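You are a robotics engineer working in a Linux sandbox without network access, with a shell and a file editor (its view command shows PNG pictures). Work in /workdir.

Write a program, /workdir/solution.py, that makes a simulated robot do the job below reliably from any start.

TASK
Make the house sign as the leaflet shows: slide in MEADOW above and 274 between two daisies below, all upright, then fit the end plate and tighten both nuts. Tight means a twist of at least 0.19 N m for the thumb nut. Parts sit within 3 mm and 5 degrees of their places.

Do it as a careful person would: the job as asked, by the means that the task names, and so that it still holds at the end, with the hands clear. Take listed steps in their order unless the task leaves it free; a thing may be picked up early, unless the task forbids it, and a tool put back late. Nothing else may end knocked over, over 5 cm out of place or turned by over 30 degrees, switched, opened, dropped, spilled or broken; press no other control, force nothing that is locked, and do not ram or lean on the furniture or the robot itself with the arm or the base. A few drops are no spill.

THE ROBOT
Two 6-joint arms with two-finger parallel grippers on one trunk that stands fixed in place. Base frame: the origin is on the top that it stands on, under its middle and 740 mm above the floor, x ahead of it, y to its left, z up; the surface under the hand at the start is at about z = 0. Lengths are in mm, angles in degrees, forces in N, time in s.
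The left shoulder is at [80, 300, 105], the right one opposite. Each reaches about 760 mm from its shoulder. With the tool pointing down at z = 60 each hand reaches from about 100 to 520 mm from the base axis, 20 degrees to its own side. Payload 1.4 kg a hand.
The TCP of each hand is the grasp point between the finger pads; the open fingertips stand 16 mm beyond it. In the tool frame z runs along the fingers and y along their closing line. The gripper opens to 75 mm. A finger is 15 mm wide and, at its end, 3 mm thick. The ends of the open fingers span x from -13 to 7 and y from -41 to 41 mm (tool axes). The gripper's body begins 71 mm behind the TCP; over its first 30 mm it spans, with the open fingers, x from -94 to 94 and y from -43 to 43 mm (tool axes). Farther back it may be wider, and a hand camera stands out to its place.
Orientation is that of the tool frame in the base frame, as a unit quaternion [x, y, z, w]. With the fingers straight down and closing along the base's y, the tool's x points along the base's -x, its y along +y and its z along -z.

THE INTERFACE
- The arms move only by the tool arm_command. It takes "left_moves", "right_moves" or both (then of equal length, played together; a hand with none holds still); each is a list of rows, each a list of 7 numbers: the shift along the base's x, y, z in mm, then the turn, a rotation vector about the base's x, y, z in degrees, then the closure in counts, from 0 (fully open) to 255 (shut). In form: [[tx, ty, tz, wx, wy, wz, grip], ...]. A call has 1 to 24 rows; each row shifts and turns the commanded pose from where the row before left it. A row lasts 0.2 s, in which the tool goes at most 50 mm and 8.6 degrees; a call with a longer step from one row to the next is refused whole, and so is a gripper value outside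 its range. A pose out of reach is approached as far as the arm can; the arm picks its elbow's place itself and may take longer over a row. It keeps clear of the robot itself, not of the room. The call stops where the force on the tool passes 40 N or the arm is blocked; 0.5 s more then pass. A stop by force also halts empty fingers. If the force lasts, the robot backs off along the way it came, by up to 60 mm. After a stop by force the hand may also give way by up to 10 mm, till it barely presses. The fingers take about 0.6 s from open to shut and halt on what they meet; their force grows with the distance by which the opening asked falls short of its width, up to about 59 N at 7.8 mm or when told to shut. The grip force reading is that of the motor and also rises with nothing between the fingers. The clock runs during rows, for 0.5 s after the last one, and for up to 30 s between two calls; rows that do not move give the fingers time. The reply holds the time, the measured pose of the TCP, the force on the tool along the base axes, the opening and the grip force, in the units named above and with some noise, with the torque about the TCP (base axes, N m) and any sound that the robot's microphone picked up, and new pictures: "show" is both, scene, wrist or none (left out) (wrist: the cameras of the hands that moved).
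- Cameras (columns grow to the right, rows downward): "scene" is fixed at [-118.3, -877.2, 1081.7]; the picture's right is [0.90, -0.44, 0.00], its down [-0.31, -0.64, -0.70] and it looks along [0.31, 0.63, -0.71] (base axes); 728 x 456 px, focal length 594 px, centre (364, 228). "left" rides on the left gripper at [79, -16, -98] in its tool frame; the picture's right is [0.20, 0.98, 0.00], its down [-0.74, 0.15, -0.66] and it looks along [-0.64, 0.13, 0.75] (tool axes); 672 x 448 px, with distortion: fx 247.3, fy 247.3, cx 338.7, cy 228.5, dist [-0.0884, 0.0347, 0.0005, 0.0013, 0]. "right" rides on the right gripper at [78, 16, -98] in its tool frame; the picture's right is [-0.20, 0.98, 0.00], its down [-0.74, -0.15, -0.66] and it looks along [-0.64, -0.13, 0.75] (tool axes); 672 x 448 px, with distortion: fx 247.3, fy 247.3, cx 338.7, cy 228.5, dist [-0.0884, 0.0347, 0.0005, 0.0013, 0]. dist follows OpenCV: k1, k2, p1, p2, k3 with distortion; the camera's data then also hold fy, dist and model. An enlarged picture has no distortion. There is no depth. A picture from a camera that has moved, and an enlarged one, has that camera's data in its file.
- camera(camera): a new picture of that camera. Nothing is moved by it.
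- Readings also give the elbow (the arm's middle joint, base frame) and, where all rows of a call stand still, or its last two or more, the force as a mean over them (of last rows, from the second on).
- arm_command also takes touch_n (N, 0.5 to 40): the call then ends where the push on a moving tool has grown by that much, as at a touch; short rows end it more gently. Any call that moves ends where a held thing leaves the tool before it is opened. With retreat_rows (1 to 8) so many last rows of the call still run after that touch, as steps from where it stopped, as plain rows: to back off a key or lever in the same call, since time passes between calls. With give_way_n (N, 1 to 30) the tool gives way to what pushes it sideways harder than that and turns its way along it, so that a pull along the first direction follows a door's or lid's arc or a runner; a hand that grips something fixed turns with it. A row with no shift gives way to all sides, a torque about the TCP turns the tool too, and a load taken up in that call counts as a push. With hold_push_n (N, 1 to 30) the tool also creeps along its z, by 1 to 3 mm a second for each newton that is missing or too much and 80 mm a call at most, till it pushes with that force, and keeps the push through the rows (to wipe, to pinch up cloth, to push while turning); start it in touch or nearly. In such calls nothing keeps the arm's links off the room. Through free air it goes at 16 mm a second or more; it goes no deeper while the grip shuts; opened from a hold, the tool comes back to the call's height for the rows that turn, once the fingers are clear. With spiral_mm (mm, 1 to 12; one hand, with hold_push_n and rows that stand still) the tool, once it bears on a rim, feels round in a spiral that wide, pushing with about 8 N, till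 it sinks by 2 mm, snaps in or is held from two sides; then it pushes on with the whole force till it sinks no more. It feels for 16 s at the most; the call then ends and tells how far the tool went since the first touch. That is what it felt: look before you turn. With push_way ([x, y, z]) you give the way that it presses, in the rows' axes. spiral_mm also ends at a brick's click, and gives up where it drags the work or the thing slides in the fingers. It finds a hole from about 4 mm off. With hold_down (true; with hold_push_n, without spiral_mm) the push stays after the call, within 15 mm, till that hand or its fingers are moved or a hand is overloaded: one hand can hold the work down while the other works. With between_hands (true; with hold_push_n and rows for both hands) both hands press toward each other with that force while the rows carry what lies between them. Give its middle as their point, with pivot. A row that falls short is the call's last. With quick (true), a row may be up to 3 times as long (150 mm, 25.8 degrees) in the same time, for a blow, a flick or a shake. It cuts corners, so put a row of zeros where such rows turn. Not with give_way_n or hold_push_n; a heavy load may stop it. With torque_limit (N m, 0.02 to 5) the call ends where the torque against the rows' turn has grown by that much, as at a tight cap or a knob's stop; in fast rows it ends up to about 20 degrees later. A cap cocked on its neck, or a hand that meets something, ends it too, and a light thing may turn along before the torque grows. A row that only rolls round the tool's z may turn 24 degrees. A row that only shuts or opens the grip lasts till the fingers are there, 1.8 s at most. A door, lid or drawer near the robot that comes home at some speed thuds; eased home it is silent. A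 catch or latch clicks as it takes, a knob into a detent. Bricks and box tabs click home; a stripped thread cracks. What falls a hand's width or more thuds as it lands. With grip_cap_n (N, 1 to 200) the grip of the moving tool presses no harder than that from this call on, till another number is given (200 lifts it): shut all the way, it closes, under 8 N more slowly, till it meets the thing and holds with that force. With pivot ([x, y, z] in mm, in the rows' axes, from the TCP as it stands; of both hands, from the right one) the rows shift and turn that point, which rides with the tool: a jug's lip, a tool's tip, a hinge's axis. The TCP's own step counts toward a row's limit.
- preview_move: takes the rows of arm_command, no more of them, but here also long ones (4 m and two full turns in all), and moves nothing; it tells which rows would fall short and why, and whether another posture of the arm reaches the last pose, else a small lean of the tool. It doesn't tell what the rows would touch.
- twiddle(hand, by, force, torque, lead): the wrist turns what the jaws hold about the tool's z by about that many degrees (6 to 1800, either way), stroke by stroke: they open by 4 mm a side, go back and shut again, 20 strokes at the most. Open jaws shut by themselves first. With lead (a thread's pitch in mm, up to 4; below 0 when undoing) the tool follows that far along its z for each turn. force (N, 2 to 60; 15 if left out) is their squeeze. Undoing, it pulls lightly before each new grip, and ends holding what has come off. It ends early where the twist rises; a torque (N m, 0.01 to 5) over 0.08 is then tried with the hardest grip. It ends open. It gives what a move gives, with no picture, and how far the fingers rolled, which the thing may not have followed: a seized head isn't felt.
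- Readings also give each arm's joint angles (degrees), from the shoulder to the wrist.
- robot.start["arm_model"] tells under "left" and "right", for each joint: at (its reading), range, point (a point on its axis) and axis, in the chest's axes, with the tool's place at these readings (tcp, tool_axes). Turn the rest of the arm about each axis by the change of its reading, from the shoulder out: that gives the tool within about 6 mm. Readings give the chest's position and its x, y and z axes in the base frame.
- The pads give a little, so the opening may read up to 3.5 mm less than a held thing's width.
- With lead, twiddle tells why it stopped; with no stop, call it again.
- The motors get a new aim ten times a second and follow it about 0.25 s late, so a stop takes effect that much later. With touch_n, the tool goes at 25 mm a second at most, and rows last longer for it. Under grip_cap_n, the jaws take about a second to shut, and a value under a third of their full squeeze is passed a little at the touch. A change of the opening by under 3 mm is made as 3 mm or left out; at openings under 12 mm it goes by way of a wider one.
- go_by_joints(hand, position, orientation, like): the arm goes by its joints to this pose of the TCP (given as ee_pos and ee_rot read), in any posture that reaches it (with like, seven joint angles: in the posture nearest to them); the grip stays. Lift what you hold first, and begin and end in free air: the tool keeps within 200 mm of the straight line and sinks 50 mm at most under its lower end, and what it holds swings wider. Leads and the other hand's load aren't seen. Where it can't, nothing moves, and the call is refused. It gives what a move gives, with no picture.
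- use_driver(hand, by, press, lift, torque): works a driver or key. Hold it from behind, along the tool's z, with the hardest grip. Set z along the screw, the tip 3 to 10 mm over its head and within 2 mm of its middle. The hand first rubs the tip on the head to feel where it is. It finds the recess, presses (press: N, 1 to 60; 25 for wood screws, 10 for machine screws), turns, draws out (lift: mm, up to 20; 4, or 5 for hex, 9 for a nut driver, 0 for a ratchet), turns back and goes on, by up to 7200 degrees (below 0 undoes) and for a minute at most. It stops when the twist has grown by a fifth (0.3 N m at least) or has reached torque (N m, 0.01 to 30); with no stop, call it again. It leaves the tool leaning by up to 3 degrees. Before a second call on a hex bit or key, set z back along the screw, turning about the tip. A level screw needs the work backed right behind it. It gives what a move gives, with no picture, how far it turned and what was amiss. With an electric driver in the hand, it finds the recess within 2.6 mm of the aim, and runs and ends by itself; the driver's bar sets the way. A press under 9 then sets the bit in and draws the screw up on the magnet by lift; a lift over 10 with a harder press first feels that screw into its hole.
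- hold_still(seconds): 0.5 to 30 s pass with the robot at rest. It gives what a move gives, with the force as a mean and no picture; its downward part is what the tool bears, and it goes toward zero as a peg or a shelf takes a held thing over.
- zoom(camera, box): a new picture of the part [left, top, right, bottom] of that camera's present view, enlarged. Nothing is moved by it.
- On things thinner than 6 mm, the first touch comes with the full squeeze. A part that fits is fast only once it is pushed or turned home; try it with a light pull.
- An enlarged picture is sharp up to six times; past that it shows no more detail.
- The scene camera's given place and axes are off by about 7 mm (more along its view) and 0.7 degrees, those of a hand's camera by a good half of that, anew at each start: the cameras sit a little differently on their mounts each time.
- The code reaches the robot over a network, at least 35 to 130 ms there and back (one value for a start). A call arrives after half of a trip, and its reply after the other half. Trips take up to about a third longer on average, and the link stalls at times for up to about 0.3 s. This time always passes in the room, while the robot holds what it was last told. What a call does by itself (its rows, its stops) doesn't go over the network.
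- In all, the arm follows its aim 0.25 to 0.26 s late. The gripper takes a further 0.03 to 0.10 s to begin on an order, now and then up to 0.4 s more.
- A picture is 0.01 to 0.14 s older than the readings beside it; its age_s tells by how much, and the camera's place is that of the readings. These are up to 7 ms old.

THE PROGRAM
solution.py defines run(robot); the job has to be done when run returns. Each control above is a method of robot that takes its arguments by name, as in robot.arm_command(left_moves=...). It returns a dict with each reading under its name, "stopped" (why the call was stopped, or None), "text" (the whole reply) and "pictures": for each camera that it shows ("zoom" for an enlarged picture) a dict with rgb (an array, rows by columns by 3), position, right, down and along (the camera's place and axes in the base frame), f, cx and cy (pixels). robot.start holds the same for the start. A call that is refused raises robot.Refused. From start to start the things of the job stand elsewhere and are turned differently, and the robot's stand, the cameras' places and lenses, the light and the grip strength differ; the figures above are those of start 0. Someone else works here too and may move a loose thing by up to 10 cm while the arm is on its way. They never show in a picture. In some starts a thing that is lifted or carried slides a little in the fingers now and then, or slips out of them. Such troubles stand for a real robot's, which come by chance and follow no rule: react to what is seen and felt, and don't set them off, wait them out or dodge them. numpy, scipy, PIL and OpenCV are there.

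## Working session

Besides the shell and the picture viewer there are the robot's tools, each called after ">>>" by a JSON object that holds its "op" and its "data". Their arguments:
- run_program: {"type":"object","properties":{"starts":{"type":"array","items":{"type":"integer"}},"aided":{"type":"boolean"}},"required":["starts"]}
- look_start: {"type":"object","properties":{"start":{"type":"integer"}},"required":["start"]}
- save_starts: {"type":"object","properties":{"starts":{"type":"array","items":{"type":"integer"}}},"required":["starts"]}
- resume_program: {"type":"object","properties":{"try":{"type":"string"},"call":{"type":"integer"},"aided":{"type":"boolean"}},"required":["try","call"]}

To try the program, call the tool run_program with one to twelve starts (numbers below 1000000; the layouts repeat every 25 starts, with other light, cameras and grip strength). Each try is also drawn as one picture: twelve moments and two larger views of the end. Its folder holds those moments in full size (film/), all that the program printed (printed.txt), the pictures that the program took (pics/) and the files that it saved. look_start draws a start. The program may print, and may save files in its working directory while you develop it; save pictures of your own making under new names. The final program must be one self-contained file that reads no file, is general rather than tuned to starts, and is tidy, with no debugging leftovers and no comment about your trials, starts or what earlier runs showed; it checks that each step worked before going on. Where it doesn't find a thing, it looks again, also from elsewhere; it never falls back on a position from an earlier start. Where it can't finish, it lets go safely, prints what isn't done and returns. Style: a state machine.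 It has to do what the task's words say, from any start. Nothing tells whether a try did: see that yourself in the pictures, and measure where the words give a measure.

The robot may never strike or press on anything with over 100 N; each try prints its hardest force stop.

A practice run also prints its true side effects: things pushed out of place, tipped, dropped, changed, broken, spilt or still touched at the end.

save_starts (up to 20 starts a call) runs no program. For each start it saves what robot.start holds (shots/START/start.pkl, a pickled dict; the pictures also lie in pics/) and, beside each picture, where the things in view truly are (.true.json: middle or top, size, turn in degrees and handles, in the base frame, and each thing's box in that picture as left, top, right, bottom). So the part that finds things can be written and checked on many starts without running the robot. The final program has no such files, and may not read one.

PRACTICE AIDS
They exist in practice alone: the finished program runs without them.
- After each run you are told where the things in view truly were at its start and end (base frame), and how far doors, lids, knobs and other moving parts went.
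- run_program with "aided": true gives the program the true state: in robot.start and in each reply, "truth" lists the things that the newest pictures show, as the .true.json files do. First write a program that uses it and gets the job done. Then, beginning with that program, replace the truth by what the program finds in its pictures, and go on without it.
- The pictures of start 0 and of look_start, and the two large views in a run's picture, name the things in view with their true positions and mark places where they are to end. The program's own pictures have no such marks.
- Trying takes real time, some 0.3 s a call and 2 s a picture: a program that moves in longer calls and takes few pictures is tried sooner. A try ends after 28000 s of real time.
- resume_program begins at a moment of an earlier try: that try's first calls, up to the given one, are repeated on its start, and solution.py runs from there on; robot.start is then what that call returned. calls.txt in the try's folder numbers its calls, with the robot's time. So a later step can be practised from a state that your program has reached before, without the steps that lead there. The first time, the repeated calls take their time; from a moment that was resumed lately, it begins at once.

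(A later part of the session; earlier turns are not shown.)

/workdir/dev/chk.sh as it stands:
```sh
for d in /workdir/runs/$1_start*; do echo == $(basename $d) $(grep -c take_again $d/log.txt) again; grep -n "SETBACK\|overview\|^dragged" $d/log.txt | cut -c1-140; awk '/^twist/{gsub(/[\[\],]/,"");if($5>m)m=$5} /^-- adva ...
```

```bash
cd /workdir; bash dev/chk.sh 034; wc -l src/*.py
```

```text
== 034_start12 0 again
168:dragged [ 7.9 -2.1  4.6] 2.95 [2.7, -0.7, -0.2]
321:dragged [ 15.  -11.9  22.8] 5.16 [-2.1, -4.9, 5.9]
326:SETBACK the 7 tile is not seen where it was

== 034_start22 0 again
twist 0.45; twist 0.37; 
== 034_start23 0 again
430:SETBACK a thumb nut does not go onto the studs
twist 0.38; twist 0.36; 
== 034_start24 0 again
367:SETBACK the daisy tile is not seen where it was
twist 0.42; twist 0.42; 
== 034_start25 1 again
8:SETBACK the M tile is not seen where it was
430:SETBACK the end plate does not go down on the studs
443:SETBACK the end plate does not go down on the studs
455:SETBACK the end plate does not go down on the studs
594:SETBACK a thumb nut is not seen in the frame
twist 0.41; twist 0.47; 
   107 src/a_math.py
   239 src/b_arm.py
   164 src/c_shapes.py
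   177 src/d_view.py
   289 src/e_find.py
   351 src/f_world.py
   346 src/g_plan.py
   198 src/h_work.py
   420 src/i_job.py
  2291 total
```

```bash
cd /workdir; cat src/i_job.py
```

```text
# ---------------------------------------------------------------- the job

INWARD_VIEWS = ((-12, 0), (-25, -90), (-50, 0), (-70, 90))
OUTWARD_VIEWS = ((25, 90), (55, 0), (70, -90))
SCENE_BOXES = ([0, 0, 400, 250], [328, 0, 728, 250], [0, 206, 400, 456], [328, 206, 728, 456])
PUSH_TO, SWAY = 87.0, np.array([1.5, 3, 3, 1.5, 0, -2, -4, -4, -4, -2.5, -1, -1])
FREE, STIFF, TIGHT = range(3)
STIFF_TWIST, TIGHT_TWIST, FULL_TWIST = 0.25, 0.27, 0.35
PATIENCE = 12


class Job(Worker):
    """The state machine. Each state is a method that returns the next state; a Setback leads to `recover`."""

    def __init__(self, robot):
        super().__init__(robot)
        self.visits, self.trouble = collections.Counter(), None
        self.mark = self.target = self.pull = None
        self.empty_places, self.pushed, self.turned, self.feel = [], False, 0, FREE

    def run(self, state):
        while state:
            self.visits[state.__name__] += 1
            if self.visits[state.__name__] > PATIENCE and state != self.choose:
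                state = self.give_up
            try:
                note("--", state.__name__, self.steps and self.step.label)
                state = state()
            except (Setback, self.robot.Refused) as trouble:
                note("SETBACK", trouble)
                self.trouble, state = trouble, self.recover

    # -- finding

    def survey(self):
        """Calibrate the cameras and the arms, and find all the parts and the room around them."""
        world, parks = self.world, self.planner.parks
        for arm in world.arms:
            self.go(arm, parks.setdefault(arm, lookout(arm, arm.side * arm.q[0])))
        wide, close = [world.look()], [world.look(box=part) for part in SCENE_BOXES]
        for arm in world.arms:
            whole, parts = self.scan(arm, INWARD_VIEWS)
            world.find_mount(arm, whole, parts)
            wide, close = wide + whole, close + parts
        world.take_in_tiles(close)
        world.draw_map(wide + close, ("frame",))
        for arm in world.arms:
            azimuths = [azimuth for azimuth in range(-10, 51, 10) if self.clear_air(arm, lookout(arm, azimuth))]
            parks[arm] = lookout(arm, max(azimuths)) if azimuths else parks[arm]
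            whole, parts = self.scan(arm, OUTWARD_VIEWS)
            world.take_in_tiles(parts)
            wide, close = wide + whole, close + parts
        world.draw_map(wide + close, ("frame", "plate", "nut"))
        note("marks", *[f"{m.label}:{len(m.sightings)}" for m in world.marks], [float(parks[a][0]) for a in world.arms])
        return self.choose

    def choose(self):
        """Decide how the present step goes on."""
        if not self.steps:
            return self.finish
        if not self.world.all(self.world.frame_label):
            return self.overview
        if self.stage == HELD:
            return self.carry
        if self.stage == LAID:
            return {"plate": self.check_plate, "nut": self.check_nut}.get(self.step.label, self.check_tile)
        plans = [(*self.planner.choose_grip(self.step, mark), mark) for mark in self.world.all(self.step.label)]
        if not plans:
            return self.search
        self.grip, effort, self.mark = min(plans, key=lambda plan: plan[1])
        note("grip", self.grip.arm.name, self.grip.width, self.grip.lean, effort, self.mark.pose[:3, 3])
        may_drag = not isinstance(self.mark, Perch) and (self.visits["drag"] < 3 or not np.isfinite(effort))
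        self.grip, self.pull = may_drag and self.planner.choose_drag(self.mark) or (self.grip, None)
        if self.pull is None and not np.isfinite(effort):
            self.world.retire(self.mark)
            raise Setback(f"{self.step} is out of reach")
        return self.approach

    def search(self):
        """Look for the frame or the step's thing: first where it was last, then all over the table."""
        world = self.world
        label = self.step.label if world.all(world.frame_label) else world.frame_label
        near = world.last_seen.get(label, np.mean([mark.pose for mark in world.marks] or [shift(300)], 0))
        for arm, tool, place in self.planner.vantages(near[:2, 3]):
            self.travel(arm, tool, OPEN)
            if any(self.take_in(fit) for fit in world.look_around(arm, label, place)):
                return self.choose
        self.trouble = f"the {label} is not found" if label == world.frame_label else f"{self.step} is not found"
        return self.give_up

    def overview(self):
        """Look for the frame from high up, as at the start."""
        world = self.world
        for arm, park in self.planner.parks.items():
            self.go(arm, park)
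        views = [world.look(box=part) for part in SCENE_BOXES]
        for arm, bearings in itertools.product(world.arms, (INWARD_VIEWS, OUTWARD_VIEWS)):
            views += itertools.chain(*self.scan(arm, bearings))
        world.take_in_others(views, [world.frame_label])
        note("overview", *[mark.pose[:3, 3] for mark in world.all(world.frame_label)])
        return self.choose if world.all(world.frame_label) else self.search

    def take_in(self, fit):
        """Note where a thing has been found; False if it is a part of the sign, or has twice been a mistake."""
        if fit.label == self.world.frame_label:
            self.world.record(fit, 20)
            return True
        local = inv(self.world.frame.pose) @ fit.pose
        if self.step.on_track(local):
            self.stage, self.rest = LAID, local
            return True
        fixed = inside(self.world.frame, fit.pose, 0) and (local[0, 3] < -CHANNEL_END or local[2, 3] < FLOOR - 5)
        if (fixed or any(step.label == fit.label and step.on_track(local) for step in self.done)
                or sum(apart(fit.pose, T) < 12 for T in self.empty_places) > 1):
            return False
        self.world.record_close(fit)
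        return True

    # -- fetching

    def approach(self):
        """Hover over the thing and see that it is still there."""
        mark, spread = self.mark, ASKEW if isinstance(self.mark, Perch) else NEAR
        self.travel(self.arm, hover(mark.pose) @ self.grip.hold, self.grip.gap)
        view = self.close_up(mark.pose, 30)
        fits = [fit_known(view, mark.label, mark.pose, spread)]
        if not fits[0] or fits[0].share < 0.9:
            fits += find(view, mark.label, mark.pose[:2, 3], SHAPES[mark.label].half.max() + 45, spread, mark.pose[2, 3])
        note("measure", view, fits)
        fit = min((fit for fit in fits if fit and fit.label == mark.label),
                  key=lambda fit: apart(fit.pose, mark.pose) - 20 * fit.share, default=None)
        if not fit or not mark.matches(fit.pose, 20) or self.under_lips(fit.pose).min() > 12:
            self.world.retire(mark)
            if fit and self.take_in(fit):
                return self.choose
            self.empty_places.append(mark.pose)
            raise Blocked(f"{self.step} is not seen where it was")
        self.target = fit.pose if spread is ASKEW else levelled(fit.pose)
        self.target = self.target @ turn(2, yaw_of(mark.pose) - yaw_of(mark.facing(fit.pose)))
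        note("at", untwist(inv(mark.pose) @ self.target))
        mark.add(fit)
        self.world.calibrate(1)
        return self.grasp if self.pull is None else self.drag

    def drag(self):
        """Press the shut fingertips on the thing and draw it toward the arm."""
        arm, tool = self.arm, self.target @ self.grip.hold
        pressed = shift(z=-min(6 + 3 * self.visits["drag"], 15)) @ tool
        arm.settle(shift(z=14) @ tool, within=2.5)
        path = arm.solve(shift(*np.linspace(0, self.pull, int(length(self.pull) / 10) + 2).T) @ pressed)
        arm.follow(arm.straight(pressed, pace=5), free=False)
        touched = arm.tool()
        note("pressed", self.pull, *arm.miss(tool), arm.reply[arm.name + "_wrist_force"], 180 - tilt_of(tool))
        arm.follow(path[~np.isnan(path[:, 0])], free=False)
        note("dragged", *arm.miss(shift(*self.pull) @ tool), arm.reply[arm.name + "_wrist_force"])
        self.planner.shunned.append(self.aim)
        self.world.retire(self.mark)
        self.world.marks.append(Mark(self.mark.label, shift(*arm.miss(touched)[0]) @ self.target))
        self.rise(arm)
        return self.choose

    def grasp(self):
        grip, arm = self.grip, self.arm
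        tool = self.target @ grip.hold
        arm.settle(shift(z=16) @ tool, within=1.6)
        if self.lower(tool, pace=6) > 2.5 and self.lower(shift(z=-1.5) @ tool, pace=3) > 6.5:
            raise Blocked("the fingers met something on the way down")
        self.pinch()
        self.world.retire(self.mark)
        self.stage, back = HELD, self.under_lips(self.target).max() + 4
        if back > 0:
            arm.follow(arm.straight(shift(*back * self.world.frame.pose[:3, 0]) @ arm.tool(), pace=3), free=False)
        self.rise(arm)
        return self.carry

    def carry(self):
        """Take the held thing over the frame, or over a place for a new grip."""
        self.grip.fits_frame &= self.grip.tries < 3
        in_frame, self.target = self.planner.choose_place(self.step, self.grip)
        note("to", in_frame, self.target[:3, 3], yaw_of(self.target))
        self.travel(self.arm, hover(self.world.frame.pose @ self.target if in_frame else self.target) @ self.grip.hold)
        if not self.grip.holds():
            raise Setback(f"{self.step} has slipped")
        if not in_frame:
            return self.put_down
        return {"plate": self.lay_plate, "nut": self.set_nut}.get(self.step.label, self.lay_tile)

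    def put_down(self):
        """Put the thing on the table, to take it up with a better grip."""
        grip, measured = self.grip, self.measure_hold()
        if self.lower(shift(z=max(-1, -grip.tips())) @ self.target @ grip.hold, pace=6) > 5.5 and measured:
            self.world.room.bare &= ~footprint(self.target, 40)
            raise Setback("the place on the table is taken")
        self.world.marks.append(Mark(grip.label, self.arm.tool() @ inv(grip.hold)))
        self.release(LOOSE)
        return self.choose

    def take_again(self):
        """The thing lies badly in the frame and has to be taken up once more."""
        self.world.marks.append(Perch(self.step.label, self.seen @ self.rest))
        self.stage = LOOSE
        return self.choose

    # -- tiles

    def lay_tile(self):
        """Lay the tile in front of its channel, and work it from side to side so that it drops between the low rails."""
        arm = self.arm
        self.line_up()
        place = self.seen @ self.target
        arm.settle(shift(z=7) @ place @ self.grip.hold)
        if self.lower(shift(z=-1.5) @ place @ self.grip.hold, pace=3) > 7.5:
            raise Setback("something lies in front of the channel")
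        aside = np.sign((inv(self.seen) @ arm.tool() @ arm.mount)[1, 3] - self.target[1, 3]) * SWAY
        path = arm.solve(place @ shift(0, aside, -2) @ self.grip.hold)
        arm.follow(np.vstack([arm.q, path[~np.isnan(path[:, 0])]]), free=False)
        note("swayed", arm.miss(place @ self.grip.hold)[0] @ place[:3, :3], arm.reply[arm.name + "_wrist_force"])
        self.rest, self.pushed = self.target, False
        self.release(LAID)
        return self.check_tile

    def check_tile(self):
        """See whether the tile is far enough in its channel, or else lies so that it can be slid in."""
        step, half = self.step, WIDTHS[self.step.label] / 2
        ends = shift((PUSH_TO, self.rest[0, 3] + half + 7), step.laid[1, 3], FLOOR)
        self.inspect(IN_CHANNEL if self.rest[0, 3] - half < CHANNEL_END - 8 else ASKEW, *ends)
        x, y = self.rest[:2, 3]
        if x + half < CHANNEL_END + (0.6 if step.last else -6):
            return self.advance
        on_rail = abs((y - step.laid[1, 3]) / 3.5 + untwist(self.rest)[3] / 12) > 0.75
        askew = on_rail or tilt_of(self.rest) > 8 or abs(yaw_of(self.rest)) > 6
        if x - half > CHANNEL_END - 7 and (askew or self.pushed):
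            return self.take_again
        return self.slide_tile

    def slide_tile(self):
        """Push the tile, and those before it, along the channel with the shut fingertips."""
        arm, y, half = self.arm, self.step.laid[1, 3], WIDTHS[self.step.label] / 2

        def behind(rear, lift=0):
            return self.seen @ shift(rear, y, FLOOR + lift) @ self.grip.hold
        rear = self.rest[0, 3] + half
        arm.follow(arm.straight(behind(rear + 7, 30)))
        arm.settle(behind(rear + 7, 10), within=1.5)
        if self.lower(behind(rear + 7), pace=5) > 4:
            raise Blocked("the fingers do not get behind the tile")
        end, sink, self.pushed = PUSH_TO - min(3 * (self.visits["slide_tile"] - 1), 6), 0, True
        for stop in np.linspace(rear, end, int((rear - end) / 16) + 2):
            arm.follow(arm.straight(behind(stop, -sink), pace=6), free=False)
            lag, _, height = arm.miss(behind(stop))[0] @ self.seen[:3, :3]
            note("push", stop, self.seen[:3, :3].T @ arm.miss(behind(stop))[0], arm.reply[arm.name + "_wrist_force"], sink)
            reached, sink = stop + lag, np.clip(sink + height - 0.5, 0, 4)
            self.rest = shift(min(rear, reached + 4) - half, y, FLOOR)
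            if lag > 12:
                break
        arm.follow(arm.straight(behind(reached + 8, 1), pace=6), free=False)
        self.rise(arm)
        return self.check_tile

    # -- the end plate

    def lay_plate(self):
        """Lower the end plate over both studs."""
        self.line_up()
        place = self.seen @ self.target
        self.thread_on(shift(z=STUD_TOP - RAIL_TOP) @ place)
        for off_lips in (1.2, 3.5):
            height = self.lower(self.seen @ shift(off_lips, 0, -2) @ self.target @ self.grip.hold, pace=3)
            if height < 5:
                break
        if height > 8.5:
            raise Setback("the end plate does not go down on the studs")
        self.rest = self.target
        self.release(LAID, by=14)
        return self.check_plate

    def check_plate(self):
        """See whether the plate lies flat on the rails."""
        self.inspect(ON_STUDS)
        offset = self.rest[:3, 3] - self.step.laid[:3, 3]
        if tilt_of(self.rest) > 2.5 or length(offset[:2]) > 2.8 or offset[2] > 3:
            return self.take_again
        self.world.close_frame()
        return self.advance

    # -- nuts

    def set_nut(self):
        """Slide the nut onto the tip of its stud."""
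        view = self.line_up().without([apply(self.arm.tool() @ inv(self.grip.hold), SHAPES["nut"].hull(1.2))])
        foot = self.seen @ shift(z=-STUD_TOP) @ self.target
        stud = fit_stud(view, inv(view.camera) @ foot)
        note("stud", view, [stud], stud and (inv(self.seen) @ stud.pose)[:3, 3])
        if not stud and self.visits["set_nut"] < 3:
            raise Blocked("the stud is not seen")
        self.thread_on((stud.pose if stud else foot) @ shift(z=STUD_TOP))
        self.rest, self.turned, self.feel = shift(z=-6) @ self.target, 0, FREE
        self.release(LAID, by=12)
        return self.check_nut

    def check_nut(self):
        """See that the nut sits on its stud, and once it feels tight, that it is down on the plate."""
        self.inspect(ON_STUD)
        offset = self.rest[:3, 3] - self.step.final[:3, 3]
        if length(offset[:2]) > 7:
            return self.take_again
        if self.feel == TIGHT and (offset[2] < 3.5 or self.turned > 1800):
            return self.advance
        return self.turn_nut if self.feel == FREE else self.tighten_nut

    def around_nut(self):
        """Bring the open fingers around the nut; the arc of tool poses for turning it, and the index of this one."""
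        arm = self.arm
        arc = self.planner.arc(arm, self.seen @ shift(*self.rest[:2, 3]))
        note("arc", len(arc) * ARC_STEP, arm.name, len(arc) and 180 - tilt_of(arc[0]))
        if len(arc) < 6:
            raise Blocked("there is no room to turn the nut")
        at = min(np.abs(wrap(yaw_of(arc) - yaw_of(arm.tool()))).argmin(), max(len(arc) - 9, 0))
        self.travel(arm, shift(z=28) @ arc[at], NUT_GAP)
        arm.settle(shift(z=20) @ arc[at], within=1.5)
        if self.lower(arc[at], pace=6) > 4:
            raise Blocked("the fingers do not get around the nut")
        return arc, at

    def leave_nut(self, feel):
        self.feel, self.rest = feel, self.step.final
        self.arm.set_gap(NUT_GAP)
        self.rise(self.arm)
        return self.check_nut

    def turn_nut(self):
        """Run the nut down stroke by stroke, until the twist stops the hand."""
        arm, (arc, at), turned = self.arm, self.around_nut(), self.turned
        pressed, back = arm.solve(shift(z=-min(2 + turned // 2500, 5)) @ arc), arm.solve(arc)
        with contextlib.suppress(Resisted):
            while self.turned < turned + 2800:
                self.aim = arm, arc[0]
                arm.set_gap(NUT_GAP)
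                arm.follow(back[:at + 1:2][::-1], free=False, quick=True)
                self.pinch()
                self.aim, at = (arm, arc[-1]), len(arc) - 1
                arm.follow(pressed[::-2][::-1][1:], free=False, quick=True, torque_limit=STIFF_TWIST)
                self.turned += at * ARC_STEP
                note("stroke", self.turned, arm.miss(arc[at])[0], arm.reply[arm.name + "_moment"], arm.reply[arm.name + "_wrist_force"], arm.gap)
        self.turned += np.abs(back - arm.q).max(1).argmin() * ARC_STEP
        if turned + 200 < self.turned < 2800:
            self.visits.clear()
        return self.leave_nut(STIFF)

    def tighten_nut(self):
        """Turn on in small steps and read the twist; the fingers bite hardest once on every facet of the rim."""
        arm, (arc, at), hardest = self.arm, self.around_nut(), 0
        axis = shift(*(self.seen @ self.rest)[:3, 3])
        self.pinch()
        for angle in np.arange(3, min(46, (len(arc) - 1 - at) * ARC_STEP + 1), 3):
            arm.follow(arm.solve(axis @ turn(2, [-angle]) @ inv(axis) @ arc[at]), free=False)
            hardest = max(hardest, arm.reply[arm.name + "_moment"][2])
            note("twist", angle, arm.reply[arm.name + "_moment"], wrap(yaw_of(arm.tool()) - yaw_of(arc[at])) + angle, arm.gap)
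            if hardest >= FULL_TWIST:
                break
        return self.leave_nut(TIGHT if hardest >= TIGHT_TWIST else FREE)

    # -- going on, and ending

    def advance(self):
        """The step is done."""
        self.done.append(self.steps.pop(0))
        self.stage, self.empty_places, self.turned, self.feel = LOOSE, [], 0, FREE
        self.visits.clear()
        return self.choose

    def recover(self):
        """See whether the hand still has its thing, shun a pose that did not work, and back off upward."""
        if self.stage == HELD:
            self.arm.set_gap(0)
            if not self.grip.holds():
                self.lose(self.arm.tool())
                self.aim = None
        if isinstance(self.trouble, Blocked) and self.aim:
            self.planner.shunned.append(self.aim)
        self.aim = None
        for arm in self.world.arms:
            if not len(self.load(arm)) and 5 < arm.gap < OPEN - 2:
                arm.set_gap(min(arm.gap + 10, OPEN))
            self.rise(arm)
        return self.choose if self.world.room else self.survey

    def give_up(self):
        """Put down what is held, and tell what is not done."""
        attempt = contextlib.suppress(Setback, self.robot.Refused)
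        if self.stage == HELD:
            self.grip.fits_frame = False
            with attempt:
                self.rise(self.arm)
                self.carry()
            with attempt:
                tool = self.arm.tool()
                self.lower(shift(z=-apply(tool, self.load(self.arm))[:, 2].min()) @ tool, pace=6)
            with attempt:
                self.release(LOOSE)
        print(f"Stopped, since {self.trouble or 'a step keeps failing'}. Not in place:", ", ".join(map(str, self.steps)))
        return self.finish

    def finish(self):
        """Take both hands clear."""
        for arm, park in self.planner.parks.items():
            with contextlib.suppress(Setback, self.robot.Refused):
                if arm.gap > 5:
                    arm.set_gap(min(arm.gap + 10, OPEN))
                self.rise(arm)
                self.go(arm, park)
        if not self.steps:
            print("The sign is assembled and both nuts are tight.")


def run(robot):
    job = Job(robot)
    job.run(job.survey)
```

```bash
cd /workdir; cat src/h_work.py
```

```text
# ---------------------------------------------------------------- moves and measurements that the states share

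LOOKOUT = np.array([0, 5, 78, 86, 0, 0.0])
HAND_BOXES = ([0, 0, 360, 240], [312, 0, 672, 240])
LOOSE, HELD, LAID = range(3)


def lookout(arm, azimuth, roll=0):
    """A high posture; its azimuth and roll count away from the other arm."""
    return LOOKOUT + arm.side * np.array([azimuth, 0, 0, 0, 0, roll])


class Worker:
    """The robot at one step of the job, whose thing lies LOOSE, is HELD, or has been LAID in the frame.

    `seen` is the frame's pose as the working arm last saw it, and `rest` the laid thing's pose in the frame."""

    def __init__(self, robot):
        self.robot, self.world = robot, World(robot)
        self.planner = Planner(self.world)
        self.steps, self.done, self.stage = leaflet_steps(), [], LOOSE
        self.grip = self.aim = self.seen = self.rest = None
        self.misses = 0

    @property
    def step(self):
        return self.steps[0]

    @property
    def arm(self):
        return self.grip.arm

    def load(self, arm):
        """Corners of what an arm holds, in its tool frame."""
        holds = self.stage == HELD and arm is self.arm
        return apply(inv(self.grip.hold), SHAPES[self.grip.label].hull()) if holds else NO_LOAD

    def lose(self, T):
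        """The step's thing has to be sought, first around a pose."""
        self.stage, self.world.last_seen[self.step.label] = LOOSE, T

    def under_lips(self, T):
        """How far the front corners of the step's thing at a pose reach under the lips; far below 0 where they can't."""
        local = inv(self.world.frame.pose) @ T
        hull = apply(local, SHAPES[self.step.label].hull())
        front = hull[hull[:, 0].argsort()[:4]]
        in_line = apart(local, shift(0, self.step.laid[1, 3])) < 160 and abs(local[1, 3] - self.step.laid[1, 3]) < 8
        return CHANNEL_END - front[:, 0] - 1000 * (self.step.label not in WIDTHS or not in_line or front[:, 2].max() > LIP_TOP + 2)

    # -- moving

    def go(self, arm, posture, gap=None):
        """Through the air to a posture; fingers that are to narrow do so first, those that are to open last."""
        arm.regain_step()
        gap = arm.gap if gap is None else gap
        if np.abs(posture - arm.q).max() > 1.5:
            if gap < arm.gap - 3:
                arm.want_gap(gap)
            arm.follow(self.planner.way(arm, posture, min(gap, arm.gap), self.load(arm)))
            arm.regain_step()
        if abs(gap - arm.gap) > 4 and not len(self.load(arm)):
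            arm.set_gap(gap)

    def travel(self, arm, tool, gap=None):
        """Park the other arm and take this one to a pose in free air."""
        self.aim = None
        for other in self.world.arms:
            if other is not arm:
                self.go(other, self.planner.parks[other])
        self.aim, posture = (arm, tool), arm.solve(tool)
        if np.isnan(posture).any():
            raise Blocked(f"a pose is beyond the {arm.name} arm's reach")
        self.go(arm, posture, gap)

    def rise(self, arm):
        """Straight up, until the fingertips and their load are clear of all the parts."""
        tool = arm.tool()
        lift = TRAVEL - apply(tool, np.vstack([hand_points(arm.gap), self.load(arm)]))[:, 2].min()
        path = arm.solve(shift(z=np.linspace(0, lift, 6)[1:]) @ tool)
        if lift > 3 and not np.isnan(path).all():
            arm.follow(path[~np.isnan(path[:, 0])], free=False)

    def lower(self, tool, pace):
        """Straight down to a pose, unless something is in the way; the height that is left."""
        arm = self.arm
        for height in np.arange(0, max(arm.miss(tool)[0][2] - 4, 1), 18)[::-1]:
            arm.follow(arm.straight(shift(z=height) @ tool, pace), free=False)
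            if arm.miss(tool)[0][2] > height + 5:
                break
        note("lowered", *arm.miss(tool), arm.reply[arm.name + "_wrist_force"])
        return arm.miss(tool)[0][2]

    def pinch(self):
        self.arm.set_gap(0)
        note("gap", self.arm.gap, self.grip.width)
        if not self.grip.holds():
            raise Setback(f"the fingers missed {self.step}")

    def release(self, stage, by=9):
        self.arm.set_gap(self.grip.width + by)
        self.stage = stage
        self.rise(self.arm)

    def thread_on(self, place):
        """Lower the held thing from a pose on the studs' tips until it has slid onto them, feeling round if it catches."""
        arm, tool = self.arm, place @ self.grip.hold
        arm.settle(shift(z=3) @ tool, within=0.6)
        note("over", *arm.miss(shift(z=3) @ tool))
        for radius in (0, 2, 3.5):
            if radius:
                angles = np.radians(np.linspace(0, 720, 23))
                reach, sway = radius * np.sin(angles / 4) ** 0.3, 8 if self.grip.label == "nut" else 1.2
                path = arm.solve(place @ shift(reach * np.cos(angles), reach * np.sin(angles), -4)
                                 @ turn(2, sway * np.sin(1.5 * angles)) @ self.grip.hold)
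                arm.follow(np.vstack([arm.q, path[~np.isnan(path[:, 0])]]), free=False)
            if self.lower(shift(z=-8) @ tool, pace=2) < 5:
                return
        raise Setback(f"{self.step} does not go onto the studs")

    # -- looking

    def clear_air(self, arm, posture):
        return not self.world.room or self.planner.hazard(arm, posture, OPEN) < 3.5

    def scan(self, arm, bearings):
        """Whole and enlarged views from lookouts at some azimuths and rolls, as far as the air is clear."""
        wide, close = [], []
        for posture in (lookout(arm, *bearing) for bearing in bearings):
            if not self.clear_air(arm, posture):
                break
            self.go(arm, posture, OPEN)
            wide.append(self.world.look(arm))
            close += [self.world.look(arm, part) for part in HAND_BOXES]
        self.go(arm, self.planner.parks[arm])
        return wide, close

    def close_up(self, T, margin):
        """An enlarged view of the step's thing at a pose, or at several."""
        return self.world.close_up(self.arm, apply(T, SHAPES[self.step.label].hull(margin)).reshape(-1, 3))

    def measure_hold(self):
        """Find how the thing now sits in the fingers; the view of it and of what lies below, or None."""
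        grip, arm = self.grip, self.arm
        view = self.close_up(arm.tool() @ inv(grip.hold), 30 if grip.label == "nut" else 15)
        fit = fit_held(view, grip.label, grip.hold, arm.mount)
        note("hold", view, [fit], fit and untwist(grip.hold @ arm.mount @ fit.in_camera))
        if fit:
            grip.hold = inv(arm.mount @ fit.in_camera)
            grip.fits_frame &= -0.5 < grip.tips() < grip.level + 4.5 and abs(tilt_of(grip.hold) - 180 + abs(grip.lean)) < 12
            return view

    def measure_frame(self, T):
        """Look at the frame's open end, leaving out the step's thing at the pose T and the nuts that are on."""
        world, frame = self.world, self.world.frame
        view = world.close_up(self.arm, apply(frame.pose, corners(box(40, 170, -90, 90, 0, 45))))
        others = [frame.pose @ step.final for step in self.done if step.label == "nut"]
        view = view.without([apply(place, SHAPES[self.step.label].hull(3)) for place in [T, *others]])
        fit = fit_slab(view, frame.label, inv(view.camera) @ frame.pose, STEADY, thorough=True)
        note("frame", view, [fit], fit and untwist(inv(frame.pose @ shift(131)) @ fit.pose @ shift(131)))
        if not fit or not frame.matches(fit.pose, 8):
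            world.retire(frame)
        if not fit:
            raise Blocked("the frame is not seen where it was")
        self.seen = fit.pose
        world.record(fit, 8)
        world.calibrate(1)

    def line_up(self):
        """Measure the held thing and the frame below it from one pose; the view of the thing."""
        view = self.measure_hold()
        self.grip.tries += 1
        if not view or not self.grip.fits_frame:
            self.grip.fits_frame = False
            raise (Setback if view else Blocked)(f"{self.step} does not sit well in the hand")
        self.measure_frame(self.arm.tool() @ inv(self.grip.hold))
        return view

    def inspect(self, spread, *work):
        """Measure how the thing lies in the frame, with a hand that can also get to the poses `work`."""
        label = self.step.label
        self.grip = self.planner.handler(label, levelled(self.rest), *work)
        self.travel(self.arm, hover(self.world.frame.pose @ levelled(self.rest)) @ self.grip.hold, self.grip.gap)
        self.measure_frame(self.world.frame.pose @ self.rest)
        view = self.close_up(self.seen @ np.array([self.rest, self.step.laid]), 15)
        if spread is IN_CHANNEL:
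            view = view.without(apply(self.seen, corners(box(-106, 106, a - 1, b + 1, LIP_TOP - 3.5, LIP_TOP))) for a, b in LIPS)
            fit = fit_in_channel(view, label, self.seen @ self.rest)
        else:
            fit = fit_known(view, label, self.seen @ self.rest, spread)
        note("inspect", view, [fit], fit and untwist(inv(self.seen) @ fit.pose), self.arm.name, self.grip.lean)
        if not fit:
            self.misses += 1
            if self.misses % 2 == 0:
                self.lose(self.seen @ self.rest)
            raise Blocked(f"{self.step} is not seen in the frame")
        self.rest, self.misses = inv(self.seen) @ fit.pose, 0
```

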